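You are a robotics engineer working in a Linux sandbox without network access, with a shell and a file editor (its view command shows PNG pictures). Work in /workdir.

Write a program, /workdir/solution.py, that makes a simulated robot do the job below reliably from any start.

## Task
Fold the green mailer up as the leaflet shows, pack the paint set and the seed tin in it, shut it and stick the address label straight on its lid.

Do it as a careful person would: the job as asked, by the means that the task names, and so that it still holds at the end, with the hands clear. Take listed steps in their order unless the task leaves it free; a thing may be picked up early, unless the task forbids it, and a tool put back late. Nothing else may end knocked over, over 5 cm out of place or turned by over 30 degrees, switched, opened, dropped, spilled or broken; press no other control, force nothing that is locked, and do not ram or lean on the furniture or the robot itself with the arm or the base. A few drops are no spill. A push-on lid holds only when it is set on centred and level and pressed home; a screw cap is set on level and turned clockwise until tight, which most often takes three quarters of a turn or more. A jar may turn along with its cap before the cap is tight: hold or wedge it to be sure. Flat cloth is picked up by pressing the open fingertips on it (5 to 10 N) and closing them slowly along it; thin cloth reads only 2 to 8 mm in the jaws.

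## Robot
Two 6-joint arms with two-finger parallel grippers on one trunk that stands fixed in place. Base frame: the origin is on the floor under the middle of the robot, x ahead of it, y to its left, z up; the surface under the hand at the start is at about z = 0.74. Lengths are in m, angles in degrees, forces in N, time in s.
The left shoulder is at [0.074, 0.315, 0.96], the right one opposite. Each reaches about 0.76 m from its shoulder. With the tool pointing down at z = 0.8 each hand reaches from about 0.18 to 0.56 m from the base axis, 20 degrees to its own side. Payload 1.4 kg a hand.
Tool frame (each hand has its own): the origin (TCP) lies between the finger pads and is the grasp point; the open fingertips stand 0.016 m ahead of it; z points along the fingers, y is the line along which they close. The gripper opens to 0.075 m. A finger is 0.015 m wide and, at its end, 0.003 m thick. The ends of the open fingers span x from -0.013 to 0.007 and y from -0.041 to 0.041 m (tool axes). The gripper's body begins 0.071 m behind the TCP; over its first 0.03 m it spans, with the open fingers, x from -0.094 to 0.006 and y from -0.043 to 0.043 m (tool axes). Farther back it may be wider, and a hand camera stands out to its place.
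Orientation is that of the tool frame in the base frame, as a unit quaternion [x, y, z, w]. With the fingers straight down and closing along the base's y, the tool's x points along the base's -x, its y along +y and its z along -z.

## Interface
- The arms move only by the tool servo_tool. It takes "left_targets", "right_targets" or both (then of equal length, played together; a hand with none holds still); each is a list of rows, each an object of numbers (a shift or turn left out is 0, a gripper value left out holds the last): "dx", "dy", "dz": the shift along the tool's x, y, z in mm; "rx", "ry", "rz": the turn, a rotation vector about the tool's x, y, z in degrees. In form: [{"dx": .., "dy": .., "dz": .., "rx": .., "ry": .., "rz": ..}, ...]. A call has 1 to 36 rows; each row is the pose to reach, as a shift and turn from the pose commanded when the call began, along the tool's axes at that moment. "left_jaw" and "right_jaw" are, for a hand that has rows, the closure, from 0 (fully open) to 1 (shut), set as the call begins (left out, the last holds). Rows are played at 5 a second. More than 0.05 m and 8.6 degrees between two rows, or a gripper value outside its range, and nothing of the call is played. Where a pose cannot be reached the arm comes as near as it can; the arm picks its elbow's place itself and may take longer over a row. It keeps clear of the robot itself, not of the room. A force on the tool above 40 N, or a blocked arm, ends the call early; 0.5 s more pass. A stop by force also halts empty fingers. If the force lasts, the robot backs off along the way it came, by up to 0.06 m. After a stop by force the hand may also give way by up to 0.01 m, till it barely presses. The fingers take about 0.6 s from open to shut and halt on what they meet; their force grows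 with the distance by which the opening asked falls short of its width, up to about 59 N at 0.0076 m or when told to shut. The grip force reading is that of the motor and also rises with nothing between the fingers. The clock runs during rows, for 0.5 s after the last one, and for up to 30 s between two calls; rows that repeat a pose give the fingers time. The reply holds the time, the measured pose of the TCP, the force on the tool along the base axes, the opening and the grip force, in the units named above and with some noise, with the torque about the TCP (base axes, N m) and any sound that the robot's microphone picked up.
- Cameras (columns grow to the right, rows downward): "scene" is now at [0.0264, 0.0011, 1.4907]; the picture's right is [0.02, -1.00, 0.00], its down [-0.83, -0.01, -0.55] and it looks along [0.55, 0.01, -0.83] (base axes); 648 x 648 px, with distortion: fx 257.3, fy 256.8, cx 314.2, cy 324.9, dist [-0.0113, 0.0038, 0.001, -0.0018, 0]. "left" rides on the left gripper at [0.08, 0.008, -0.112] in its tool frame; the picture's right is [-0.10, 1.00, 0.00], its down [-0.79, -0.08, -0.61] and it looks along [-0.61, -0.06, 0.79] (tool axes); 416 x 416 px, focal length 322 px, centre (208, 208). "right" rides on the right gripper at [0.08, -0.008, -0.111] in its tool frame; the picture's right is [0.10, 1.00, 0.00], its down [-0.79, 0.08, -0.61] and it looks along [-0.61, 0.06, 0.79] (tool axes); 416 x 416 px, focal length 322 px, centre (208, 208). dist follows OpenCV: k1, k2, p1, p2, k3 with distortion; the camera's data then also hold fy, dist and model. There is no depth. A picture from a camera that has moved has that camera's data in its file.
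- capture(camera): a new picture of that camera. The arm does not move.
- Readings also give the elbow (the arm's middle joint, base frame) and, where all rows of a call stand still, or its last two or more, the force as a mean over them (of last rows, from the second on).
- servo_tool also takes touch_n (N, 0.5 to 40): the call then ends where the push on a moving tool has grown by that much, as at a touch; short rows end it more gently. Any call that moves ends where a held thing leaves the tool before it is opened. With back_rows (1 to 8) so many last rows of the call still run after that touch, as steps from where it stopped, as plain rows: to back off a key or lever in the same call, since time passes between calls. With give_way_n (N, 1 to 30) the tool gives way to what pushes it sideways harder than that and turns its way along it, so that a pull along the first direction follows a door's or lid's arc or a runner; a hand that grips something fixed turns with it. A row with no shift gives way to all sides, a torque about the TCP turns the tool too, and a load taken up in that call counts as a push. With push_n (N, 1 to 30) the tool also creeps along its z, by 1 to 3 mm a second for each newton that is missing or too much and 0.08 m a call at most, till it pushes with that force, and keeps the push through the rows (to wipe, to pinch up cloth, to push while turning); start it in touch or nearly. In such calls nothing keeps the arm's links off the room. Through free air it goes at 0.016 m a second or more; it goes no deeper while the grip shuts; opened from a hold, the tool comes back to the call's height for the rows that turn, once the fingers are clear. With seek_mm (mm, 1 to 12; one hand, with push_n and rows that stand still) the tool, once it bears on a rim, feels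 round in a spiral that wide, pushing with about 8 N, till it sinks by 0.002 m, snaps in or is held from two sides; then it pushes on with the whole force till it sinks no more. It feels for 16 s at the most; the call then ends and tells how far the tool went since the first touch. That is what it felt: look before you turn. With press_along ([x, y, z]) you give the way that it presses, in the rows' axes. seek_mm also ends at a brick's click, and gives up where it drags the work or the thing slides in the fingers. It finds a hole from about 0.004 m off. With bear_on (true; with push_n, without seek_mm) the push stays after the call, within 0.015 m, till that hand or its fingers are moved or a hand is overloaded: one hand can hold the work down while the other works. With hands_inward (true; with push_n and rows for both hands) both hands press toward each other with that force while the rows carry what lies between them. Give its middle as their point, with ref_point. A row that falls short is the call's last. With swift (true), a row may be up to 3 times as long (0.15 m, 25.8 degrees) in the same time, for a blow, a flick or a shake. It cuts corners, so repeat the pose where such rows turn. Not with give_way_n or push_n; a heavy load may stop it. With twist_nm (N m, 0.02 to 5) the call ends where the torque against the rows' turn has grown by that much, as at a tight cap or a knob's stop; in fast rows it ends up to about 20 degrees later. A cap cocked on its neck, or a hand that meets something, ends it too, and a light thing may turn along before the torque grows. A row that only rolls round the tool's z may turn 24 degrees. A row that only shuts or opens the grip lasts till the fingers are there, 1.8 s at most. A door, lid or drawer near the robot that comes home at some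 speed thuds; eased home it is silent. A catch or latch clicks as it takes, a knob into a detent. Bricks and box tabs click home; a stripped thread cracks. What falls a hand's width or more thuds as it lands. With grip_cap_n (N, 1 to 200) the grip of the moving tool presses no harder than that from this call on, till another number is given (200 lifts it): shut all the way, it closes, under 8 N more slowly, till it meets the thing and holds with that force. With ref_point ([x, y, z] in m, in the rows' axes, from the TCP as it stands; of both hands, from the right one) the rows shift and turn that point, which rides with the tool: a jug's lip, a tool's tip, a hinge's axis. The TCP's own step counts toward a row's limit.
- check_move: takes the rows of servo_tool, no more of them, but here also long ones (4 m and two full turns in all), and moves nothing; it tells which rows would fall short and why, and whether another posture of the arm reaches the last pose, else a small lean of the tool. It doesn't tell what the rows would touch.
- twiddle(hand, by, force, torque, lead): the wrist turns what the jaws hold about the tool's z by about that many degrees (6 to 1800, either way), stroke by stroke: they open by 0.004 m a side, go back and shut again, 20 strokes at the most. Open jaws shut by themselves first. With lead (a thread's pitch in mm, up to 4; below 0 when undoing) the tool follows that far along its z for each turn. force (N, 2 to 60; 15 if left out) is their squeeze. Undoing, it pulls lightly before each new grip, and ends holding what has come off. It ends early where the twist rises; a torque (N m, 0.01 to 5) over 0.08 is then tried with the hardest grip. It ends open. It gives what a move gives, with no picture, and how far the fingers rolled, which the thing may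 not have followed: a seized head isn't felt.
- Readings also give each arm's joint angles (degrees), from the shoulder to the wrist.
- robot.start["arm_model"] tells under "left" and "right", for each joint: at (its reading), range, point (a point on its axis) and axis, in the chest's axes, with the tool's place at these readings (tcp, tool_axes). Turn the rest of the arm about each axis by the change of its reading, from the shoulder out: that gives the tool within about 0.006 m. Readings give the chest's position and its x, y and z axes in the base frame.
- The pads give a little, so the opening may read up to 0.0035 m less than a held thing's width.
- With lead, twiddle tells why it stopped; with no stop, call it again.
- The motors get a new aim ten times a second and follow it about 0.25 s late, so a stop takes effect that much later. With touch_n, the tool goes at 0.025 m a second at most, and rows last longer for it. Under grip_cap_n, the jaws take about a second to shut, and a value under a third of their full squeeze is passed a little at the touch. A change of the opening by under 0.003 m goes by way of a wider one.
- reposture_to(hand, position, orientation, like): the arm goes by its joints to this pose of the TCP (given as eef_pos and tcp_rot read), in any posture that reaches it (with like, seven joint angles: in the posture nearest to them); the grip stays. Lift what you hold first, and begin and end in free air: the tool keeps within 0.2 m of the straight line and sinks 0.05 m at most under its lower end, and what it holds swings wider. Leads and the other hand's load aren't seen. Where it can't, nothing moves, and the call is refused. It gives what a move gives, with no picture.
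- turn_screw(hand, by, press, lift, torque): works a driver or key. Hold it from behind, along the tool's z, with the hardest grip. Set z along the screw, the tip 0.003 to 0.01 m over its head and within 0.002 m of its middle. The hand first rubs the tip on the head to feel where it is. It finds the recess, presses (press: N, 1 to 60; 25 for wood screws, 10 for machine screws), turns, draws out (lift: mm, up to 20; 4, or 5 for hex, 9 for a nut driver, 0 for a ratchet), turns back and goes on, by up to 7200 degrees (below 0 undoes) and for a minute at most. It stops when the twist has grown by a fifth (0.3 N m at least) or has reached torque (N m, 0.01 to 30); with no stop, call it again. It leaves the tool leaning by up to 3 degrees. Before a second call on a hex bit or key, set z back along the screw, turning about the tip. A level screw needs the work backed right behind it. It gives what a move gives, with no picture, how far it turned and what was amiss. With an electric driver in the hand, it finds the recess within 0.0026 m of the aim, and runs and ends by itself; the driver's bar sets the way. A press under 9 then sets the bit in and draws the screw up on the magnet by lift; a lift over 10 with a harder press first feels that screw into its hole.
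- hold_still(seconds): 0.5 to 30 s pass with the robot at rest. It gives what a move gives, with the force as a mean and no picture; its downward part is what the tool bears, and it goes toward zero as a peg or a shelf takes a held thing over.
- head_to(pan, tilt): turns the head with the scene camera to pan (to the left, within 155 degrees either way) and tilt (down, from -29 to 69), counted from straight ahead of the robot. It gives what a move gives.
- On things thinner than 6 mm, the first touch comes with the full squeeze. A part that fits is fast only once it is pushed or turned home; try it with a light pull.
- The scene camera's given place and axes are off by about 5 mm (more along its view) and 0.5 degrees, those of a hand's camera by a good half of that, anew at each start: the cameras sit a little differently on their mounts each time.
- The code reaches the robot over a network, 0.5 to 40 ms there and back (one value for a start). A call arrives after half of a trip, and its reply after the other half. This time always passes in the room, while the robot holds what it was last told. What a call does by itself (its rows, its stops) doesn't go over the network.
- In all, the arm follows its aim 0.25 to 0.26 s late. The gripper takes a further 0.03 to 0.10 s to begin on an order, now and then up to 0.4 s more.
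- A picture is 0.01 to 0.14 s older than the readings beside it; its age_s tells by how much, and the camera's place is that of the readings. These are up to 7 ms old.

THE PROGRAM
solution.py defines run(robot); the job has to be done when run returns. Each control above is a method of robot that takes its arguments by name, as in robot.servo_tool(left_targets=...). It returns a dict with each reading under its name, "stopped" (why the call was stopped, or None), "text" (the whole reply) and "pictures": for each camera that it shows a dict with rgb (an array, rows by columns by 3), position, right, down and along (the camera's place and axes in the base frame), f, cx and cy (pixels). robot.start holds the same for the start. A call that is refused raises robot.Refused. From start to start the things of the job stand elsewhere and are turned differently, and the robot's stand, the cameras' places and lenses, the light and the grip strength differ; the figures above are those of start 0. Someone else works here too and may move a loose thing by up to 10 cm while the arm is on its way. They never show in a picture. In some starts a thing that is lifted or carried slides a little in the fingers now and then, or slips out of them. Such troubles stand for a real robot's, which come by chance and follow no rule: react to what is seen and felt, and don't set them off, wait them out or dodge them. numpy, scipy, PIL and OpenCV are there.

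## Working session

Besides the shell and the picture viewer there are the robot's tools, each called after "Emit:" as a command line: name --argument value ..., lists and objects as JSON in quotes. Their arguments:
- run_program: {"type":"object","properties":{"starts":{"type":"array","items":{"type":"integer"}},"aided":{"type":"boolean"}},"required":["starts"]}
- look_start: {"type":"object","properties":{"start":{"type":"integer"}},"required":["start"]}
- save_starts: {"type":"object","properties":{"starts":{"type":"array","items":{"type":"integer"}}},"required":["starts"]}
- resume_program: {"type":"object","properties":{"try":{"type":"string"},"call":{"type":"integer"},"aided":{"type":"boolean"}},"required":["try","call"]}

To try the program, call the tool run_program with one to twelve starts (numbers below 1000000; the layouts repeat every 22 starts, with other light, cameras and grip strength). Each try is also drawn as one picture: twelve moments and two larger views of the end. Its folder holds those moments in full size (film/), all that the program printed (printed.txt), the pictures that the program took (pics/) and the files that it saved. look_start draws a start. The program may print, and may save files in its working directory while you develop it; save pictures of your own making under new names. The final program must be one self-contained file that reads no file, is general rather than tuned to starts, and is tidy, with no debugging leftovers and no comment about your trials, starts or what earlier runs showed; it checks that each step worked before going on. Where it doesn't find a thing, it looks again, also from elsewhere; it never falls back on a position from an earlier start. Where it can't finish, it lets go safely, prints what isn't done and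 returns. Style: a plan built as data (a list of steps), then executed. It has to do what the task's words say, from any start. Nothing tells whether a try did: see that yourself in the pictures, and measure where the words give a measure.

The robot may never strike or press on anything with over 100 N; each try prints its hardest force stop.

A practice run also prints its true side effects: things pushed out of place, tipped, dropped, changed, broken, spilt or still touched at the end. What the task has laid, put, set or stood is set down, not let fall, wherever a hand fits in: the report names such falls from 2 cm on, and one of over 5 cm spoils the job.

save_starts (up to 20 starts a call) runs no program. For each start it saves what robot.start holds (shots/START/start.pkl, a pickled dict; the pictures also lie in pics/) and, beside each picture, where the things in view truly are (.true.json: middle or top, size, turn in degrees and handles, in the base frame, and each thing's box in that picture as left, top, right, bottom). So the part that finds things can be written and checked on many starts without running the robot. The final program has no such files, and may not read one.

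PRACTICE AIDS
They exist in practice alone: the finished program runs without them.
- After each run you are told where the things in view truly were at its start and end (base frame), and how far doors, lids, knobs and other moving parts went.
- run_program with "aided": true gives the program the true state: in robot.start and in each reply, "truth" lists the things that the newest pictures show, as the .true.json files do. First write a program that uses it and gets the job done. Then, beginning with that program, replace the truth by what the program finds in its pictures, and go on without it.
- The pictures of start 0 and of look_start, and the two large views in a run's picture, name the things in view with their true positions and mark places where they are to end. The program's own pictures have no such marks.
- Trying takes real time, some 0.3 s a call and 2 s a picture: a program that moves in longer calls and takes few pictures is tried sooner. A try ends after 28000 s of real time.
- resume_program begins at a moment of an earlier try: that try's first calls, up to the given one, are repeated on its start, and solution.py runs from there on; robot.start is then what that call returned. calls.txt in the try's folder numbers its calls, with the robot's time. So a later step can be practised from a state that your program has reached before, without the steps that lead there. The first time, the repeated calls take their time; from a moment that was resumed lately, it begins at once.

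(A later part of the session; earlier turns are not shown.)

```bash
cd /workdir && cat src/k_plan.py src/h_pack.py; cat dev/all.py dev/wrap.py
```

```text
# ----------------------------------------------------------------------------------------- plan

# Where the mailer should lie: about this x (mm) and yaw, and so far (mm) from the table's edge.
# It is left at a place that suits the step unless that is odder than `leeway`.
Station = namedtuple('Station', 'x yaw footing leeway')
NEAR, REARING, FOLDING = Station(345, -90, 15, 0.3), Station(405, -85, 105, 0.3), Station(405, -90, 70, 0.3)
SHUTTING, LABELLING = Station(430, -90, 70, 0.6), Station(430, -90, 60, 3)

# creases: for each, the least angle that shows success, and the usual one. proof: a further test.
# needs: earlier steps that must still hold. hides: creases out of sight afterwards. ease: the strain
# above which a better place for the mailer is sought. Unless `vital`, a failed step is passed over.
Step = namedtuple('Step', 'what action args station creases needs proof hides ease vital',
                  defaults=[(), None, {}, (), lambda cell: True, (), 1.2, True])


def make_plan():
    wings = [hand + ' lid wing' for hand in HANDS]
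    plan = [
        Step('find everything on the table', survey),
        *[Step(f'calibrate the {hand} arm', calibrate, [hand]) for hand in HANDS],
        Step('prise a lid wing up', prise_wing, ['left'], NEAR, {wings[0]: (14, 25)}),
        Step('crease the front wall', crease_front, ['left'], REARING, {FRONT: (20, 36)}, ['prise a lid wing up'], ease=1.8),
        Step('crease the back wall', raise_back, ['left'], FOLDING, {BACK: (28, 45)}, ['prise a lid wing up'], ease=1.8),
        Step('stand the front wall up', stand_front, ['left'], FOLDING, {FRONT: (74, 83)}),
        Step('stand the back wall up', stand_back, ['left'], FOLDING, {BACK: (74, 83), 'lid': (-20, 4)}, ease=1.5),
        *[Step(f'fold the {hand} {end} ear in', fold_ear, [hand, end + ' wall'], FOLDING, {f'{hand} {end} ear': (70, 82)})
          for hand in HANDS for end in ('back', 'front')],
        *[Step(f'prise the {hand} side up', prise_side, [hand], FOLDING, {hand + ' inner wall': (10, 18)}) for hand in HANDS]]
    for hand in HANDS:
        outer, top, inner, *ears = side_panels(hand)
        plan += [
            Step(f'raise the {hand} side', raise_side, [hand], FOLDING, {outer: (35, 54), top: (0, 32), inner: (38, 54)},
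                 [*[f'fold the {ear} in' for ear in ears], f'prise the {hand} side up']),
            Step(f'roll the {hand} side in', roll_side, [hand], FOLDING, {outer: (75, 90), top: (0, 80), inner: (155, 180)}, ease=1.6),
            Step(f"click the {hand} side's tabs home", seat_side, [hand], None, {inner: (155, 180)}, [f'roll the {hand} side in'],
                 lambda cell, inner=inner: inner in cell.locked)]
    for name in GIFTS:
        plan += [
            Step(f'find the {name}', locate, ['left', name], proof=lambda cell, name=name: name in cell.found),
            Step(f'bring the {name} within reach', draw_nearer, ['left', name], needs=[f'find the {name}'],
                 proof=partial(within_reach, hand='left', name=name)),
            Step(f'pack the {name}', pack, ['left', name], SHUTTING, needs=[f'bring the {name} within reach'],
                 proof=lambda cell, name=name: name in cell.packed, ease=1.6)]
    return plan + [
        *[Step(f'fold the {wing} in', fold_wing, [hand], SHUTTING, {wing: (78, 88)}, ease=2) for hand, wing in zip(HANDS, wings)],
        Step('crease the tuck flap', fold_flap, ['left'], SHUTTING, {FLAP: (35, 52), 'lid': (-20, 0)}, ease=2),
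        Step('lower the lid', lower_lid, ['left'], SHUTTING, {'lid': (35, 48)}, [f'fold the {wing} in' for wing in wings], ease=2),
        Step('tuck the flap in', tuck_flap, ['left'], None, {'lid': (64, 75), FLAP: (0, 97)}, hides=[FLAP, FRONT, BACK, *wings]),
        Step('press the lid shut', press_lid, ['left'], None, {'lid': (86, 94), FLAP: (0, 86)}),
        Step('find the label', locate_label, ['right'], proof=lambda cell: LABEL in cell.found),
        Step('stick the label on the lid', stick_label, ['right'], LABELLING, needs=['find the label'], ease=1.8),
        Step('press the label down', press_label, [], LABELLING, ease=2, vital=False),
        Step('leave the lid shut', press_lid, ['left'], None, {'lid': (86, 94)}, proof=lambda cell: cell.mailer['lid'] >= 86)]


def imagined(cell, mailer):
    twin = copy(cell)
    twin.mailer = mailer
    return twin


def choose_place(cell, step, strain_here):
    """Where the mailer should lie for the step, which is rehearsed at the likeliest places."""
    mailer, station = cell.mailer, step.station
    least = cell.table_edge / MM + station.footing

    def oddness(x, y, yaw):
        return ((x - max(station.x, least)) / 70) ** 2 + ((y + 10) / 200) ** 2 + (wrap(yaw - station.yaw) / 45) ** 2 + lack(x, least - 15, least)

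    odd = oddness(mailer['x'], mailer['y'], mailer['yaw'])
    if strain_here < step.ease and odd < station.leeway:
        return mailer
    places = np.stack(np.meshgrid(*PLACES.values(), indexing='ij'), -1).reshape(-1, 3)
    odds = oddness(*places.T) + lack(clearances(cell)[0].ravel(), 0.002, 0.025) ** 2
    best, least_cost, fresh = mailer, strain_here + odd - 0.3, np.ones(len(places), bool)
    for count in range(40):
        number = np.where(fresh, odds, np.inf).argmin()
        if odds[number] > least_cost or count > 0 and least_cost < step.ease + count / 12:
            break
        there = mailer.changed(dict(zip(PLACES, map(float, places[number]))))
        cost = next(step.action(imagined(cell, there), *step.args)) + odds[number]
        if cost < least_cost:
            best, least_cost = there, cost
        fresh &= np.linalg.norm((places - places[number]) / (28, 45, 9), axis=1) > 1 + count / 30
    return best


def let_go(cell):
    """Takes the hands off the mailer and puts back what they carry."""
    for hand in HANDS:
        with suppress(Trouble, cell.robot.Refused):
            cell.move({hand: [cell.pose(hand)]}, jaws={} if hand in cell.taken_from else {hand: min(cell.grip(hand) + 15, OPEN)})
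            if not cell.idle(hand):
                pose, arm = cell.pose(hand), cell.arms[hand]
                exits = np.array([above(pose, up) @ shift(0, 0, -back * MM) for up, back in ((40, 0), (25, 25), (5, 40), (15, 0))])
                q = arm.joints(exits)
                cell.move({hand: [exits[np.where(arm.slack(q) > 1, cell.room(hand, q, 0, cell.mailer), -1).argmax()]]})
    for hand, way in list(cell.taken_from.items()):
        with suppress(Trouble, cell.robot.Refused):
            if cell.grip(hand) > 10 or way.opening < OPEN:
                cell.travel(hand, above(way.pose, 40))
                cell.move({hand: [way]})
            cell.release(hand, way.opening)
            cell.move({hand: [cell.aimed(hand) @ shift(0, 0, -0.04)]})


class Foreman:
    """Carries a plan out, checking each step and trying it again where it has failed."""

    TRIES = 4

    def __init__(self, cell, plan):
        self.cell, self.steps = cell, {step.what: step for step in plan}
        self.tried, self.finished, self.failures = set(), set(), Counter()

    def bent(self, step):
        return all(self.cell.mailer[name] >= least for name, (least, _) in step.creases.items())

    def holds(self, step):
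        if step.proof is not Step._field_defaults['proof']:
            return step.proof(self.cell)
        return step.what in (self.tried if step.creases else self.finished) and self.bent(step)

    def prepare(self, step):
        """The step's action, planned and ready, with the mailer at a place that suits it."""
        action = step.action(self.cell, *step.args)
        worst = next(action)
        if step.station and (place := choose_place(self.cell, step, worst)) is not self.cell.mailer:
            slide(self.cell, place)
            observe(self.cell)
            action = step.action(self.cell, *step.args)
            worst = next(action)
        if worst > 5:
            raise Trouble('the hands have no room for it')
        return action

    def act(self, step):
        action = self.prepare(step)
        self.tried.add(step.what)
        perform(action)
        self.finished.add(step.what)

    def inspect(self, step):
        """Matches the pictures with the mailer as the step should leave it, failing that as it was before."""
        cell, before = self.cell, self.cell.mailer
        cell.mailer = before.changed({name: usual for name, (_, usual) in step.creases.items() if step.what in self.tried})
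        views = watch(cell)
        observe(cell, views, step.hides)
        if self.bent(step):
            cell.locked.update(step.hides)
        else:
            cell.mailer = before.changed({key: cell.mailer[key] for key in PLACES})
            observe(cell, views)

    def attempt(self, step):
        for part in [self.act] + [self.inspect] * bool(step.creases or step.station):
            try:
                part(step)
            except (Trouble, self.cell.robot.Refused) as trouble:
                print(f'While trying to {step.what}: {trouble}')
                let_go(self.cell)

    def ensure(self, step):
        """Whether the step holds in the end."""
        while not self.holds(step):
            if self.failures[step.what] >= self.TRIES or not all(self.ensure(self.steps[need]) for need in step.needs):
                return False
            if not self.holds(step):
                self.attempt(step)
                self.failures[step.what] += not self.holds(step)
        return True

    def carry_out(self):
        """Gives the steps that are not done."""
        undone = list(self.steps)
        for step in self.steps.values():
            if self.ensure(step):
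                undone.remove(step.what)
            elif step.vital:
                break
        return undone


def run(robot):
    cell = Cell(robot)
    undone = Foreman(cell, make_plan()).carry_out()
    let_go(cell)
    with suppress(Trouble, robot.Refused):
        cell.park()
    print('Not done: ' + '; '.join(undone) if undone else 'The mailer is folded, packed, shut and labelled.')


# -------------------------------------------------------------------------------------- packing

BERTH = {PAINTS: -42, TIN: 36}           # along the mailer's x


def in_box(cell, point):
    return np.all(np.abs(apply(inverse(cell.mailer.pose), point)[:2]) < (0.085, 0.055))


def look_for(cell, hand, target, find):
    """Looks at the target with the hand's camera, from one side after another, till `find` gives something."""
    for distance, heading, elevation in ((0.27, 180, 70), (0.36, 180, 60), (0.36, 110, 55), (0.36, -110, 55)):
        with suppress(Trouble):
            cell.travel(hand, plan_look(cell, hand, target, distance, heading, elevation), OPEN)
            if found := find(cell.look(hand)):
                return found
    return None


def find_gift(cell, name, near, view):
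    """The thing, lying near a point on the floor of the box, the board or the table; or None."""
    def top(point):
        on_board = cell.blocks[BOARD].distance(np.r_[point[:2], TABLE + MM]) <= 0
        return np.r_[point[:2], TABLE + SIZES[name][2] + (CARD * MM if in_box(cell, point) else SIZES[BOARD][2] * on_board)]

    thing = find_thing(view, name, top(near), 0.15)
    return thing and find_thing(view, name, top(thing.top), 0.03)


def locate(cell, hand, name):
    """Looks for the thing where it should be, then on the board, in the box and on the way between them."""
    yield 0
    board, box = cell.blocks[BOARD].top, cell.mailer.pose[:3, 3]
    for near in (cell.last_seen.pop(name, cell.blocks.get(name, cell.blocks[BOARD]).top), (board + box) / 2, box, board):
        if thing := look_for(cell, hand, near, partial(find_gift, cell, name, near)):
            cell.blocks[name] = thing
            cell.found.add(name)
            if in_box(cell, thing.top):
                cell.packed[name] = Block(inverse(cell.mailer.pose) @ cell.blocks.pop(name).pose, thing.size)
            return
    look_round(cell, bool)
    raise Trouble(f'the {name} is not in sight')


def confirm(cell, hand, name):
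    """A last look, from the hand that is about to take the thing, in case someone has moved it."""
    cell.found.discard(name)
    view, known = cell.look(hand), cell.blocks[name]
    thing = find_thing(view, name, known.top, 0.02)
    if not thing or np.linalg.norm(thing.top - known.top) > 7 * MM:
        raise Trouble(f'the {name} has been moved')


def grasp(middle, tilt, lean=0):
    """The tool's pose with its pads on both sides of a thing, leaning back along the thing's x."""
    return middle @ shift(0, 0, 2.5 * MM) @ turn('x', lean) @ DOWN @ turn('y', -tilt) @ shift(MM, 0, -9 * MM)


def plan_picking(cell, hand, name, pose, tilts=(35, 45, 55)):
    """The way to take hold of the thing at this pose, and its strain."""
    picks = [[Way(above(grasp(pose @ turn('z', yaw), tilt, lean), abs(lean) / 3), opening=OPEN)] for lean in (0, 5, -5, 10, -10)
             for yaw in ((0, 180) if name == PAINTS else range(0, 360, 15)) for tilt in tilts]
    (pick,), cost = best_ways(cell, hand, picks, [cell.mailer], skip=(name, BOARD))
    return pick, cost


def plan_packing(cell, hand, name):
    """The ways to take hold of the thing and to set it down in the box, and the worst strain."""
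    mailer, (_, width, height), plans = cell.mailer, SIZES[name] / MM, []
    for tilt in range(25, 56, 5):
        drops = [[Way(above(grasp(mailer.at(BERTH[name], y, CARD + height / 2) @ turn('z', 90 + yaw), tilt), z), opening=width + 10)
                  for z in (85, 40, 0)] for yaw in (0, -10, 10) for y in ((3, 5) if name == PAINTS else (4, 12, 20))]
        pick, pick_cost = plan_picking(cell, hand, name, cell.blocks[name].pose, [tilt])
        drop, drop_cost = best_ways(cell, hand, drops, [mailer] * 3, skip=(name,))
        plans.append((pick, drop, max(pick_cost, drop_cost)))
    return min(plans, key=lambda plan: plan[2] + 2 * abs(plan[0].pose[2, 1]))


def within_reach(cell, hand, name):
    return name in cell.packed or name in cell.found and plan_picking(cell, hand, name, cell.blocks[name].pose)[1] < 1.5


def draw_nearer(cell, hand, name):
    """Hooks the fingertips behind the thing and draws it to where the hand can take it. The paint
    set is drawn by one end, so that it swings round."""
    block, (length, width, _) = cell.blocks[name], SIZES[name]
    x, y, _ = block.top - cell.arms[hand].foot[:3, 3]
    askew = wrap(np.degrees(np.arctan2(y, x)) - 90 - yaw_of(block.pose))
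    facing, share = block.pose @ turn('z', 180 * round(askew / 180) if name == PAINTS else askew), np.linspace(0, 1, 5)
    if name == PAINTS:
        courses = [(facing @ shift(-end, 0, 0) @ turn('z', -np.sign(end) * swing * share) @ shift(end, 0, 0), end)
                   for end in (length / 3, -length / 3) for swing in (30, 50, 70)]
    else:
        courses = [(facing @ turn('z', veer) @ shift(np.outer(share, (0, -0.05, 0))), 0) for veer in (0, 25, -25)]
    attitudes, plans = ATTITUDES[ATTITUDES[:, 2, 2] < -0.45], []
    for poses, end in courses:
        tips = [apply(pose, (end, width / 2 + gap * MM, 0)) for pose, gap in zip(poses, (22, 12, 8, 5, 3))]
        options = [list(map(Way, stroke)) for stroke in shift(tips) @ attitudes[:, None] @ shift(-TIP)]
        ways, cost = best_ways(cell, hand, options, [cell.mailer] * len(tips), skip=(name, BOARD))
        swept = apply(poses, np.outer((-0.35, 0, 0.35), (length, 0, 0)))
        room = min(thing.distance(swept).min() for key, thing in [*cell.blocks.items(), (None, cell.mailer)] if key not in (name, BOARD))
        off_board = cell.blocks[BOARD].distance(np.r_[poses[-1, :2, 3], TABLE + 4 * MM]) > -3 * MM
        goal = Block(poses[-1], block.size)
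        plans.append((cost + min(plan_picking(cell, hand, name, goal.pose)[1], 2) + min(lack(room, 0.01, 0.03), 1) + off_board, cost, ways, goal))
    _, worst, ways, goal = min(plans, key=lambda plan: plan[0])
    yield worst
    cell.travel(hand, above(ways[0].pose, 45), 0)
    cell.found.discard(name)
    cell.move({hand: ways + [above(ways[-1].pose, 35)]}, speed=0.03)
    cell.blocks[name] = goal
    perform(locate(cell, hand, name))


def pack(cell, hand, name):
    block, other = cell.blocks[name], OTHER[hand]
    pick, (over, _, drop), worst = plan_packing(cell, hand, name)
    yield worst
    cell.travel(other, plan_look(cell, other, apply(over.pose, TIP), 0.33, -SIDE[other] * 100, 50), OPEN)
    cell.travel(hand, above(pick.pose, 60), OPEN)
    confirm(cell, hand, name)
    cell.move({hand: [pick] * 2})
    cell.set_jaws(hand, 0, 8, grip_cap_n=25)
    length, width, _ = block.size / MM
    if abs(cell.grip(hand) - width + 1) > 6:
        cell.set_jaws(hand, OPEN)
        raise Trouble(f'the fingers have missed the {name}')
    held = inverse(pick.pose) @ cell.blocks.pop(name).pose
    cell.taken_from[hand] = pick
    cell.arms[hand].load = [(*apply(held, (x * MM, 0, 0)) / MM, width / 2 + 3) for x in np.linspace(-0.6, 0.6, 5) * (length - width)]
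    try:
        cell.move({hand: [above(pick.pose, 30)]})
        cell.travel(hand, over.pose)
        if cell.grip(hand) < width - 12:
            raise Trouble(f'the {name} has slipped out of the fingers')
        expected = Block(cell.pose(hand) @ held, block.size).top
        seen = find_thing(cell.look(other), name, expected, 0.03)
        along = unit(drop.pose[:3, 2] * (1, 1, 0))
        down = shift(along * ((expected - seen.top) @ along if seen else 0)) @ drop.pose
        for height in (85, 50, 8):
            cell.move({hand: [above(down, height)] * 2})
            if cell.pose(hand)[2, 3] > cell.aimed(hand)[2, 3] + 9 * MM:
                raise Trouble(f'the {name} does not go down into the box')
        cell.move({hand: [Way(down, -1.5 * UP)] * 2}, speed=0.02)
    finally:
        cell.last_seen[name] = Block(cell.pose(hand) @ held, block.size).top
    cell.release(hand, drop.opening)
    cell.move({hand: [down, above(down, 20) @ shift(0, 0, -5 * MM), above(drop.pose, 85)]})
    perform(locate(cell, hand, name))
def main(cell):
    DETAIL.extend(['raise_side','roll_side','seat_side','fold_flap','lower_lid','tuck_flap','press_lid'])
    WAITS.extend(['fold_wing'])
    work(cell)

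# ===== development wrapper =====
import pickle, sys, traceback, base64, zlib, time
np.set_printoptions(suppress=True, linewidth=200, precision=1)
SH={'front wall':'F','back wall':'B','lid':'lid','tuck flap':'tuck'}
for s_ in HANDS:
    for n_,k_ in (('front ear','fe'),('back ear','be'),('outer wall','o'),('wall top','t'),('inner wall','i'),('lid wing','w')): SH[s_+' '+n_]=s_[0].upper()+k_
class Spy:
    def __init__(s, r): s.r=r; s.start=r.start; s.Refused=r.Refused; s.n=0; s.truth={}; s.pics=[]; s.t=0; s.fresh=[]; s.note(r.start)
    def note(s, o):
        s.t=o.get('t',s.t)
        if o.get('truth') is not None:
            s.fresh=[t['name'] for t in o['truth']]
            for t in o['truth']: s.truth[t['name']]=t
    def __getattr__(s, k):
        def f(**kw):
            s.n+=1; o=getattr(s.r,k)(**kw); s.note(o)
            for line in o['text'].splitlines():
                if any(w in line for w in ('click','thud','sound','heard','crack')): print('   sound',s.t,line[:100])
            if o.get('stopped'): print('   stop',s.t,o['stopped'][:90],[f.name for f in traceback.extract_stack() if f.name not in('f','play','move','move_')][-2:])
            return o
        return f
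def true_mailer(cell):
    T=cell.robot.truth; m=Mailer(cell.mailer or {})
    for n in SH:
        if 'green mailer '+n in cell.robot.fresh: m[n]=T['green mailer '+n]['now']
    for h in HANDS:
        if f'green mailer {h} inner wall' in cell.robot.fresh: m[h+' inner wall']+=T.get(f'green mailer {h} wall top',{'now':0})['now']
    if 'green mailer' in cell.robot.fresh:
        t=T['green mailer']; d=getattr(cell,'gauge',(0,0,0)); m.update(x=t['centre'][0]*1000+d[0],y=t['centre'][1]*1000+d[1],yaw=t['yaw']+d[2],tilt=t['tilt'])
    m.fresh=[n for n in SH if 'green mailer '+n in cell.robot.fresh]+['x','y','yaw','tilt']*('green mailer' in cell.robot.fresh)
    return m
LAST=Mailer()
def brief(m):
    c=[n for n in ('x','y','yaw','tilt',*SH) if n in m.fresh and abs(m[n]-LAST[n])>1.4];LAST.update({n:m[n] for n in c})
    return ' '.join(f"{SH.get(n,n)}={m[n]:.0f}" for n in c)
def show(cell, tag='', *hands):
    s=f"{cell.robot.t:.0f} #{cell.robot.n} {tag} "; I=inverse(cell.mailer.pose)
    for h in hands:
        s+=f"{h[0]}{np.round(apply(I@cell.pose(h),TIP)/MM).astype(int).tolist()} e{np.round(I[:3,:3]@(apply(cell.pose(h),TIP)-apply(cell.aimed(h),TIP))/MM).astype(int).tolist()} F{np.round(I[:3,:3]@cell.push(h),1).tolist()} w{cell.grip(h):.0f} "
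    print((s+(brief(true_mailer(cell)) if cell.robot.truth else '')).replace(', ',','))
_look=Cell.look
def look_(s,c):
    v=_look(s,c); s.robot.pics.append(dict(n=s.robot.n,cam=c,picture={k:x for k,x in v.lens.items() if k!='rgb'},pose=v.pose,balls=[s.arms[h].balls(s.joints(h),s.grip(h)) for h in HANDS],mailer=dict(s.mailer or {}),true=dict(true_mailer(s)),truth=dict(s.robot.truth),fresh=s.robot.fresh,tool={h:s.pose(h) for h in HANDS})); return v
Cell.look=look_
def plain(v):
    if isinstance(v,Mailer): return ('@M',{k:float(x) for k,x in v.items()})
    if isinstance(v,Block): return ('@B',plain(v.pose),plain(v.size))
    if isinstance(v,Arm): return ('@A','left' if v.foot[1,3]>0 else 'right',plain(v.error))
    if isinstance(v,Way): return ('@W',*map(plain,v))
    if isinstance(v,set): return ('@S',sorted(v))
    if isinstance(v,np.ndarray): return ('@N',v.tolist())
    if isinstance(v,np.generic): return v.item()
    if isinstance(v,dict): return {k:plain(x) for k,x in v.items()}
    if isinstance(v,(list,tuple,set)): return [plain(x) for x in v]
    return v
def rich(v):
    if isinstance(v,tuple):
        if v[0]=='@M': return Mailer(v[1])
        if v[0]=='@B': return Block(rich(v[1]),rich(v[2]))
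        if v[0]=='@W': return Way(*map(rich,v[1:]))
        if v[0]=='@S': return set(v[1])
        if v[0]=='@N': return np.array(v[1])
        a=Arm(v[1]); a.error=rich(v[2]); return a
    if isinstance(v,dict): return {k:rich(x) for k,x in v.items()}
    if isinstance(v,list): return [rich(x) for x in v]
    return v
def mark(cell,name):
    open(f'mark_{name}.txt','w').write(repr((cell.robot.n,plain({k:v for k,v in cell.__dict__.items() if k not in('robot','reply')}))))
    show(cell,'== '+str(name))
final_run=run
def run(robot):
    spy=Spy(robot); out=sys.stdout; sys.stdout=open('out.txt','w',buffering=1)
    try:
        if MARKS:
            MARK=min(MARKS,key=lambda m:sum(np.linalg.norm(rich(m[1]['command'])[h][:3,3]-robot.start[h+'_eef_pos']) for h in HANDS)) if 'left_eef_pos' in robot.start else MARKS[0]
            if len(MARKS)>1 and 'left_eef_pos' not in robot.start:
                o=robot.hold_still(seconds=0.5);MARK=min(MARKS,key=lambda m:sum(np.linalg.norm(rich(m[1]['command'])[h][:3,3]-o[h+'_eef_pos']) for h in HANDS));MARK=(MARK[0]+1,MARK[1])
            cell=Cell.__new__(Cell); cell.__dict__.update(rich(MARK[1])); cell.__dict__.setdefault("clicks",0); cell.unsure=set(cell.__dict__.get("unsure",HANDS)); cell.locked=set(cell.__dict__.get("locked",[])); cell.robot=spy; cell.reply=robot.start; spy.n=MARK[0]
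            if 'left_eef_pos' not in robot.start: cell.wait(0.5)
        else: cell=Cell(spy)
        main(cell)
    except Exception: print([(f.name,f.lineno) for f in traceback.extract_tb(sys.exc_info()[2])][1:], repr(sys.exc_info()[1])[:400])
    sys.stdout.close(); sys.stdout=out
    pickle.dump(spy.pics,open('views.pkl','wb'))
def peek(cell,tag,*hands,cams=('scene',),keep=False):
    F=[]
    for c in cams:
        cell.look(c);F+=cell.robot.fresh;cell.robot.fresh=F
        if cell.robot.truth: cell.seen=true_mailer(cell)
        if keep and cell.robot.truth: cell.mailer=cell.seen
    show(cell,tag,*hands)
def att(cell,pose):
    R=inverse(cell.mailer.pose)[:3,:3]@pose[:3,:3];z=-R[:,2]
    return f"[lean{np.degrees(np.arccos(min(1,z[2]))):.0f}@{np.degrees(np.arctan2(z[1],z[0])):.0f} cam@{np.degrees(np.arctan2(R[1,0],R[0,0])):.0f}]"
def told(cell,tag,plan):
    ways,hold,c=plan;A=[att(cell,w.pose) for w in ways]
    print(tag,f'strain {c:.2f} hold',att(cell,hold.pose),(apply(inverse(cell.mailer.pose)@hold.pose,TIP)/MM).round()[:2],'push',*[a for i,a in enumerate(A) if i==0 or a!=A[i-1]]);return ways,hold
def terms(cell,hand,way,mailer,others):
    arm,o=cell.arms[hand],cell.arms[OTHER[hand]];q=arm.joints(way.pose);led=q+arm.lead(q,way.force)
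    s=np.minimum(q-arm.LOW,arm.HIGH-q);c,r=arm.balls(np.nan_to_num(q),0);add=np.r_[np.repeat([0.1,0.016,0.011,0.005],2),np.zeros(len(r)-8)]
    G={'table':c[:,2]-TABLE+add-r,**{k:b.distance(c)-r for k,b in cell.blocks.items()},**{SH.get(n,n):mailer.distance(c,[p for p in PANELS if p!=n])+add-r for n in PANELS}}
    k=min(G,key=lambda k:G[k].min())
    ap=min([min(cell.apart({hand:q,OTHER[hand]:o.joints(w.pose)},dict(left=0,right=0)),cell.apart({hand:led,OTHER[hand]:o.joints(w.pose)+o.lead(o.joints(w.pose),w.force)},dict(left=0,right=0))) for w in others]+[1])
    return f"{att(cell,way.pose)} J{s.argmin()+1}:{s.min():.0f} {k}#{G[k].argmin()}:{G[k].min()/MM:.0f} ap{ap/MM:.0f} sag{np.linalg.norm((arm.read_pose(led)-arm.read_pose(q))[:3,3])/MM:.0f}"
_pp=plan_pair
def plan_pair(cell,hand,touches,*a,**k):
    ways,hold,c=_pp(cell,hand,touches,*a,**k)
    C=[strain(cell,hand,w.pose[None],w.force,[t.mailer],[hold])[0] for w,t in zip(ways,touches)]
    for i in sorted(np.argsort(C)[-2:]):
        if C[i]>0.6: print(f'   way{i} {C[i]:.1f}',terms(cell,hand,ways[i],touches[i].mailer,[hold]))
    C=[strain(cell,OTHER[hand],hold.pose[None],hold.force,[t.mailer],ways)[0] for t in touches[k.get('held',slice(None))]];i=np.argmax(C)
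    if C[i]>0.6: print(f'   hold{i} {C[i]:.1f}',terms(cell,OTHER[hand],hold,touches[i].mailer,ways))
    told(cell,sys._getframe(2).f_code.co_name,(ways,hold,c))
    return ways,hold,c
def told(cell,tag,plan):
    ways,hold,c=plan;A=[att(cell,ways[i].pose) for i in np.linspace(0,len(ways)-1,4).astype(int)]
    print(tag,f'strain {c:.2f} hold',att(cell,hold.pose),(apply(inverse(cell.mailer.pose)@hold.pose,TIP)/MM).round()[:2],'push',*[a for i,a in enumerate(A) if i==0 or a!=A[i-1]]);return ways,hold

DETAIL=[];WAITS=[]
_move=Cell.move
def move_(s,ways,*a,**k):
    _move(s,ways,*a,**k);who=sys._getframe(1).f_code.co_name;up=sys._getframe(2).f_code.co_name
    if any(d in (who,up,NOW[0]) for d in DETAIL): peek(s,' .'+who,*ways,cams=list(ways))
    else: s.robot.fresh=[];show(s,' .'+who,*ways)
Cell.move=move_
_wait=Cell.wait
def wait_(s,t):
    _wait(s,t)
    if t>1 and s.mailer: peek(s,' .wait',*HANDS,cams=['scene',*HANDS] if NOW[0] in DETAIL+WAITS else [NOW[1]])
Cell.wait=wait_
NOW=['','scene']
_observe=observe
def observe(cell,views=None,hidden=()):
    _observe(cell,views,hidden);T={};m=cell.mailer
    for p in cell.robot.pics[-3:]:
        p['watch']=f'{NOW[0]}{cell.robot.n}'
        T.update({n:v for n,v in p['true'].items() if n in('x','y','yaw') and 'green mailer' in p['fresh'] or 'green mailer '+n in p['fresh']})
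    c=[n for n in ('x','y','yaw',*SH) if abs(m[n]-SEEN[n])>3];SEEN.update({n:m[n] for n in c})
    print('  seen',*[f'{SH.get(n,n)}={m[n]:.0f}' for n in c],'|',*[f'{SH.get(n,n)}{m[n]-T[n]:+.0f}' for n in T if abs(wrap(m[n]-T[n]))>5])
SEEN=Mailer()
_choose=choose_place
def choose_place(cell,step,c):
    t=time.process_time();out=sys.stdout;sys.stdout=open('/dev/null','w')
    try: p=_choose(cell,step,c)
    finally: sys.stdout=out
    print(f'  strain {c:.1f}',*([] if p is cell.mailer else ['-> slide',*[round(p[k]) for k in PLACES]]),f'({time.process_time()-t:.0f}s)'*(time.process_time()-t>1));return p
choose_place_=choose_place
_attempt=Foreman.attempt
def attempt_(s,step):
    c=s.cell;NOW[:]=step.action.__name__,(step.args[0] if step.args else 'scene')
    c.boss=[s.tried,s.finished,TOP[0]];name=f'{c.robot.n}'
    open(f'mark_{name}.txt','w').write(repr((c.robot.n,plain({k:v for k,v in c.__dict__.items() if k not in('robot','reply')}))))
    print(f'== {c.robot.t:.0f}s #{name}',NOW[0],*step.args,'RETRY'*(step.what in s.tried))
    _attempt(s,step)
    if step.action is survey and c.mailer and 'green mailer' in c.robot.truth:
        t=c.robot.truth['green mailer'];m=c.mailer;c.gauge=(m['x']-t['centre'][0]*1000,m['y']-t['centre'][1]*1000,0);print('  gauge',np.round(c.gauge),'edge',round(c.table_edge,3),list(c.blocks))
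    if step.action is calibrate: print('  .',c.arms[step.args[0]].error.round(1))
    if not s.holds(step): print('  FAILED')
Foreman.attempt=attempt_
TOP=['']
_let_go=let_go
def let_go(cell):
    if sys.exc_info()[2]: print('  at',*[f.name for f in traceback.extract_tb(sys.exc_info()[2])][2:])
    _let_go(cell)
def work(cell,stop=None):
    f=Foreman(cell,make_plan());names=list(f.steps)
    if hasattr(cell,'boss'): f.tried,f.finished,first=cell.boss;names=names[names.index(first):]
    for n in names:
        TOP[0]=n
        if not f.ensure(f.steps[n]):
            print('GAVE UP',n)
            if f.steps[n].vital: break
        if stop and stop in n: return
    else: print('ALL DONE',round(cell.robot.t),'cpu',round(time.process_time()))
    let_go(cell);watch(cell);cell.park()
_tow=tow
def tow(cell,grips,path_from):
    n=cell.robot.n;a=Mailer(cell.mailer)
    _tow(cell,grips,path_from);m=cell.mailer;t=true_mailer(cell)
    print('  tow',*[(apply(g.pose,TIP)/MM).round().astype(int)[:2].tolist() for g in grips.values()],f'{(cell.robot.n-n-10)//3}x ->',*[round(m[k]) for k in PLACES],*[f'({k}{wrap(m[k]-t[k]):+.0f})' for k in PLACES if abs(wrap(m[k]-t[k]))>4])
```

```bash
cd /workdir && cat src/b_sight.py; tail -25 runs/087_start18/out.txt | cut -c1-330
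```

```text
# ---------------------------------------------------------------------------------------- sight

def grown(mask, pixels):
    disc = cv2.getStructuringElement(cv2.MORPH_ELLIPSE, (2 * abs(pixels) + 1,) * 2)
    return (cv2.dilate if pixels > 0 else cv2.erode)(mask.astype(np.uint8), disc) > 0


def blurred(image, pixels):
    return cv2.GaussianBlur(image.astype(np.float32), (0, 0), pixels)


def sample(image, pixels, beyond=0):
    return map_coordinates(image, [pixels[..., 1], pixels[..., 0]], order=1, cval=beyond, output=float)


def given_pose(picture):
    pose = shift(picture['position'])
    pose[:3, :3] = Rotation.from_matrix(
        np.column_stack([picture['right'], picture['down'], picture['along']])).as_matrix()
    return pose


class View:
    """A picture, the best known pose of its camera, and which of its pixels show green card or an arm."""

    def __init__(self, picture, pose, balls=()):
        self.lens, self.pose = picture, pose
        self.rgb = blurred(picture['rgb'], 0.7)
        self.shape = self.rgb.shape[:2]
        red, green, blue = np.moveaxis(self.rgb, -1, 0)
        total = red + green + blue + 40
        self.tint, self.light = green - red, green
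        self.green = (self.tint > 0.055 * total) & (green - blue > 0.015 * total)
        near_arm = np.zeros(self.shape, np.uint8)
        for centres, radii in balls:
            depths = apply(inverse(pose), centres)[:, 2]
            for pixel, radius, depth in zip(self.project(centres), radii, depths):
                if depth > 0.04 and np.abs(pixel).max() < 2000:
                    cv2.circle(near_arm, tuple(map(int, pixel)), int((radius + 0.022) / depth * picture['f']), 1, -1)
        warm = red - blue > 0.06 * total
        self.hidden = grown(grown((near_arm > 0) & ~self.green & ~(warm & (red > 75)), -2), 4).astype(np.float32)
        self.body = blurred(grown(grown(self.green, 3), -3), 2)

    @cached_property
    def edges(self):
        """For eight directions, how clear an edge of the card (0 to 1) lies near each pixel."""
        slopes = [np.gradient(self.tint) / (np.abs(blurred(self.tint, 2)) + 25), np.gradient(1.3 * np.log(self.light + 20))]
        maps = []
        for c, s in zip(*cos_sin(np.arange(8) * 22.5)):
            clear = np.max([np.abs(c * dx + s * dy) - np.abs(c * dy - s * dx) for dy, dx in slopes], 0)
            clear = np.clip(clear / 0.12 - 0.15, 0, 1) * grown(self.green, 2)
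            maps.append(blurred(cv2.dilate(clear, np.ones((3, 3))), 1.2))
        return np.array(maps)

    @cached_property
    def votes(self):
        """For each pixel, 1 for card, -1 against it, 0 where an arm hides it."""
        return (2 * self.body - 1) * (1 - self.hidden)

    def project(self, points, pose=None):
        local = apply(inverse(self.pose if pose is None else pose), points)
        x, y = np.moveaxis(np.clip(local[..., :2] / np.maximum(local[..., 2:], 1e-3), -50, 50), -1, 0)
        if 'dist' in self.lens:
            k1, k2, p1, p2, k3 = self.lens['dist']
            r = np.minimum(x * x + y * y, 4)
            gain = 1 + r * (k1 + r * (k2 + r * k3))
            x, y = (x * gain + 2 * p1 * x * y + p2 * (r + 2 * x * x),
                    y * gain + 2 * p2 * x * y + p1 * (r + 2 * y * y))
        f = self.lens['f']
        return np.stack([f * x + self.lens['cx'], self.lens.get('fy', f) * y + self.lens['cy']], -1)


def make_rims():
    """Points along all panels' outlines: the panel's number, the place and outward normal in its
    frame, and the panel across the crease there (-1 at a cut edge)."""
    names, flat, rows = list(PANELS), Mailer().frames(), []
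    for number, (name, panel) in enumerate(PANELS.items()):
        kin = [n for n in names if n == panel.parent or PANELS[n].parent == name]
        for a, b in zip(panel.outline, np.roll(panel.outline, -1, 0)):
            count = int(np.linalg.norm(b - a) / (5 * MM))
            normal = np.cross(unit(b - a), (0, 0, 1))
            for point in a + np.outer((np.arange(count) + 0.5) / max(count, 1), b - a):
                beyond = apply(flat[name], point + normal * 0.5 * MM)
                across = [names.index(n) for n in kin if outside(n, apply(inverse(flat[n]), beyond)) < 0]
                x, y = abs(beyond[0]) / MM, beyond[1] / MM
                if not (x < 14 and y < -115) and not (x > 225 and 16 < abs(y) < 43):    # notch and tabs
                    rows.append((number, point, normal, across[0] if across else -1))
    return [np.array(column) for column in zip(*rows)]


RIM_PANEL, RIM_POINT, RIM_NORMAL, RIM_ACROSS = make_rims()
SIDES = np.array([panel.sides for panel in PANELS.values()], np.float32)
CORNERS = np.array([np.vstack([panel.outline] + [panel.outline[-1]] * (8 - len(panel.outline))) for panel in PANELS.values()])


def placed(frames, panels, local):
    return np.einsum('nij,nj->ni', frames[panels, :3, :3], local) + frames[panels, :3, 3]


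def visible_rims(view, frames, every=1):
    """The rims that should show in a view: panel, place in it, pixel, outward direction in the
    picture, and whether more of the mailer lies behind."""
    eye, into = view.pose[:3, 3], inverse(frames)
    eyes = apply(into, eye)
    facing = np.sign(eyes[:, 2])
    chosen = np.flatnonzero(((RIM_ACROSS < 0) | (facing[RIM_PANEL] != facing[RIM_ACROSS]))
                            & (np.arange(len(RIM_PANEL)) % every == 0))
    panels, normals = RIM_PANEL[chosen], RIM_NORMAL[chosen]
    local = RIM_POINT[chosen] + np.outer(facing[panels], (0, 0, CARD / 2 * MM))
    points, past = placed(frames, panels, local), placed(frames, panels, local + 3 * MM * normals)

    def crossings(ends):
        ways = into[:, :3, :3] @ (ends - eye).T
        share = -eyes[:, 2:] / (ways[:, 2] + 1e-12)
        beyond = (SIDES[..., :3] @ (eyes[..., None] + ways * share[:, None]).astype(np.float32) - SIDES[..., 3:]).max(1)
        return share * ((beyond < 1.5 * MM) & (np.arange(len(frames))[:, None] != panels))

    share = crossings(points)
    covered, backed = ((share > 0) & (share < 1)).any(0), (crossings(past) > 0.98).any(0)
    slant = np.abs((unit(eye - points) * frames[panels, :3, 2]).sum(1))
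    pixels, ahead, aside = view.project([points, placed(frames, panels, local + np.cross((0, 0, MM), normals)), past])
    outward = unit((ahead - pixels)[:, ::-1] * (1, -1))
    outward *= np.sign(((aside - pixels) * outward).sum(1))[:, None]
    keep = ~covered & (slant > 0.03) & (sample(view.hidden, pixels, 1) < 0.1) & ((points - eye) @ view.pose[:3, 2] > 0.03)
    return panels[keep], local[keep], pixels[keep], outward[keep], backed[keep]


def edge_strengths(view, pixels, outward, backed, reach):
    """How much the picture looks like a panel's rim, at offsets along each outward direction."""
    coarse = reach > 10
    offsets = np.arange(-reach - 2, reach + 2.1, 1.0 if coarse else 0.5)
    line = pixels[:, None] + offsets[:, None] * outward[:, None]
    step = outward[:, None] * (2 if coarse else 0.8)
    if coarse:
        aside = step[..., ::-1] * (1, -1)
        strength = (sample(view.body, line - step) - sample(view.body, line + step)
                    - 1.5 * np.abs(sample(view.body, line - aside) - sample(view.body, line + aside)))
        strength *= ~backed[:, None]
    else:
        inner, outer = sample(view.tint, line - step), sample(view.tint, line + step)
        strength = np.minimum((inner - outer) / (np.abs(inner) + 25), 1)
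        inner, outer = sample(view.light, line - step), sample(view.light, line + step)
        shade = 1.5 * np.abs(inner - outer) / (np.maximum(inner, outer) + 20)
        green = view.green.astype(np.float32)
        strength = np.maximum(strength, np.minimum(shade, 0.5) * backed[:, None] * sample(green, line + 2 * step))
        strength *= sample(green, line - 2 * step)
    return offsets, np.maximum(strength, 0) * (sample(view.hidden, line + 2 * step, 1) < 0.1)


def find_rims(view, frames, reach):
    """Rims found within `reach` pixels of where they should be: panel, place, pixel found, direction."""
    panels, local, pixels, outward, backed = visible_rims(view, frames)
    offsets, strength = edge_strengths(view, pixels, outward, backed, reach)
    best = offsets[(strength * np.exp(-0.5 * (offsets / reach) ** 2)).argmax(1)]
    peak = strength ** 2 * (np.abs(offsets - best[:, None]) <= 1.5)
    offset = (peak * offsets).sum(1) / (peak.sum(1) + 1e-9)
    found = peak.max(1) > 0.15 ** 2
    return panels[found], local[found], (pixels + offset[:, None] * outward)[found], outward[found]


def fit_rims(views, model, spread, reaches, start=None):
    """Finds the numbers for which model(numbers) = (camera poses, mailer) best matches the views.
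    Gives them and how many rim points of each view agree."""
    spread = np.asarray(spread, float)
    numbers = np.zeros(len(spread)) if start is None else np.array(start, float)

    def state(values):
        poses, mailer = model(values)
        return poses, mailer.stack()

    def misses(values):
        poses, frames = state(values)
        return [((view.project(placed(frames, panels, local), pose) - pixels) * outward).sum(1)
                for view, pose, (panels, local, pixels, outward) in zip(views, poses, rims)]

    for reach in reaches:
        poses, frames = state(numbers)
        for view, pose in zip(views, poses):
            view.pose = pose
        rims = [find_rims(view, frames, reach) for view in views]
        miss = np.concatenate(misses(numbers))
        slope = np.array([np.concatenate(misses(numbers + nudge)) - miss for nudge in np.diag(spread / 1000)]).T * 1000
        change, noise = np.zeros(len(spread)), max(reach / 5, 0.6)
        for tolerance in noise * np.array([6, 3, 2, 1, 1, 1]):
            weight = 0.15 / noise ** 2 / (1 + ((miss + slope @ change) / tolerance) ** 2)
            change = -np.linalg.solve((slope.T * weight) @ slope + np.eye(len(spread)),
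                                      (slope.T * weight) @ miss + numbers / spread)
        numbers = numbers + change * spread
    for view, pose in zip(views, state(numbers)[0]):
        view.pose = pose
    return numbers, np.array([(np.abs(miss) < 2).sum() for miss in misses(numbers)])


def likeness(views, mailer, edges=True):
    """How well the mailer's outline and rims match the views, in cm of rim or cm2 of card."""
    frames, total = mailer.stack(), 0
    for view in views:
        filled = np.zeros(view.shape, np.uint8)
        for corners in np.round(view.project(apply(frames, CORNERS)) * 8).astype(np.int32):
            cv2.fillConvexPoly(filled, corners, 1, shift=3)
        pixel = np.linalg.norm(view.pose[:3, 3] - frames[0, :3, 3]) / view.lens['f'] * 100
        total += cv2.mean(view.votes, filled)[0] * cv2.countNonZero(filled) * pixel ** 2
        if edges:
            _, _, pixels, outward, _ = visible_rims(view, frames, 2)
            direction = np.round(np.degrees(np.arctan2(outward[:, 1], outward[:, 0])) / 22.5).astype(int) % 8
            columns, rows = np.round(pixels).astype(int).T
            total += (view.edges[direction, rows, columns] - 0.35).sum()
    return total


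def fit_mailer(views, expected, creases):
    """The mailer's place and the angles of these creases as the views show them."""
    keys, given = ['x', 'y', 'yaw', *creases], [view.pose for view in views]

    def slid(mailer):
        best = likeness(views, mailer, False)
        for step in (32, 16, 8, 4, 2):
            last = None
            while last is not mailer:
                last = mailer
                for key, size in (('x', 1), ('x', -1), ('y', 1), ('y', -1), ('yaw', 0.4), ('yaw', -0.4)):
                    tried = mailer.changed({key: mailer[key] + size * step})
                    if (score := likeness(views, tried, False)) > best + 0.5:
                        best, mailer = score, tried
        return mailer

    def swung(mailer, name):
        def score(angle):
            return likeness(views, mailer.changed({name: angle})) - 0.02 * abs(angle - expected[name])

        angle = max([mailer[name], *range(0, 185 if 'inner' in name else 121, 8)], key=score)
        return mailer.changed({name: max(angle + np.arange(-4, 5, 2), key=score)})

    def refined(mailer):
        def model(numbers):
            errors = numbers[len(keys):].reshape(-1, 2, 3)
            return ([pose @ rigid(move * MM, rotation) for pose, (move, rotation) in zip(given, errors)],
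                    mailer.changed({key: mailer[key] + n for key, n in zip(keys, numbers)}))

        spread = [20, 20, 10] + [10] * len(creases)
        for view in views:
            spread += [0.2] * 3 + [0.02] * 3 if view.joints is None else [2] * 3 + [0.5] * 3
        return model(fit_rims(views, model, spread, (6, 4, 3, 2))[0])[1]

    mailer = expected
    for _ in range(3):
        before, mailer = mailer, slid(mailer)
        for name in creases:
            mailer = swung(mailer, name)
        mailer = refined(mailer)
        if max(abs(mailer[key] - before[key]) for key in keys) < 6:
            break
    return mailer
== 2098s #1484 press_lid left 
2110 #1491  .follow l[-11,-37,88] e[-1,-4,-4] F[-0.1,-0.4,-0.4] w0 lid=81 tuck=96
2111 #1494  .follow l[-12,-38,82] e[-2,-2,0] F[0.2,0.0,-1.2] w0 lid=84 tuck=94
2112 #1497  .follow l[-12,-39,71] e[-1,-2,-2] F[0.0,-0.2,-0.9] w0 lid=90 tuck=89
2113 #1500  .follow l[-12,-39,64] e[-2,-1,-1] F[0.3,0.4,-1.5] w0 lid=94 tuck=85
2144 #1504  .wait l[-12,-39,64] e[-2,-1,-1] F[0.3,0.4,-1.6] w0 r[194,0,235] e[0,-1,-1] F[1.0,-0.6,0.4] w0 
2146 #1507  .unpress l[-10,-36,114] e[1,1,0] F[0.0,-0.0,0.1] w0 
  seen lid=93 tuck=86 |
== 2156s #1516 locate_label right 
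== 2158s #1519 stick_label right 
  strain 0.7 
2170 #1526  .stick_label r[244,34,78] e[0,0,-1] F[0.0,-0.1,-0.2] w36 
2176 #1530  .stick_label r[243,41,143] e[-1,1,1] F[-0.2,0.2,0.1] w0 
2199 #1539  .stick_label r[21,-29,77] e[-1,2,1] F[0.3,-0.6,-0.3] w0 
2209 #1545  .press l[20,26,72] e[0,0,2] F[0.3,0.4,-4.0] w0 
While trying to stick the label on the lid: right hand would fall short: row 15, 16, 17, 18 (row 15: the arm would meet the other arm; short by 0.006 m and 0.0 degrees; no clear posture reaches the last pose from here; it does with the tool turned by [12.0, 7.0, 6.0] degrees about the base axes)
  at perform stick_label move_ move play
2212 #1550  .let_go l[21,27,76] e[1,2,5] F[0.5,-0.0,-1.5] w15 
2213 #1552  .let_go l[2,33,117] e[0,1,0] F[0.2,0.3,-0.3] w15 
2215 #1554  .let_go r[21,-28,79] e[0,2,2] F[0.2,-0.6,-0.3] w25 
2216 #1556  .let_go r[20,-28,119] e[-1,0,0] F[0.1,0.1,-0.4] w25 
  seen |
  FAILED
== 2240s #1567 locate_label right RETRY
[('main', 2394), ('work', 2350), ('ensure', 2155), ('<genexpr>', 2155), ('ensure', 2158), ('attempt_', 2334), ('attempt', 2147), ('act', 2129), ('perform', 32), ('locate_label', 1903)] KeyError('label')
```

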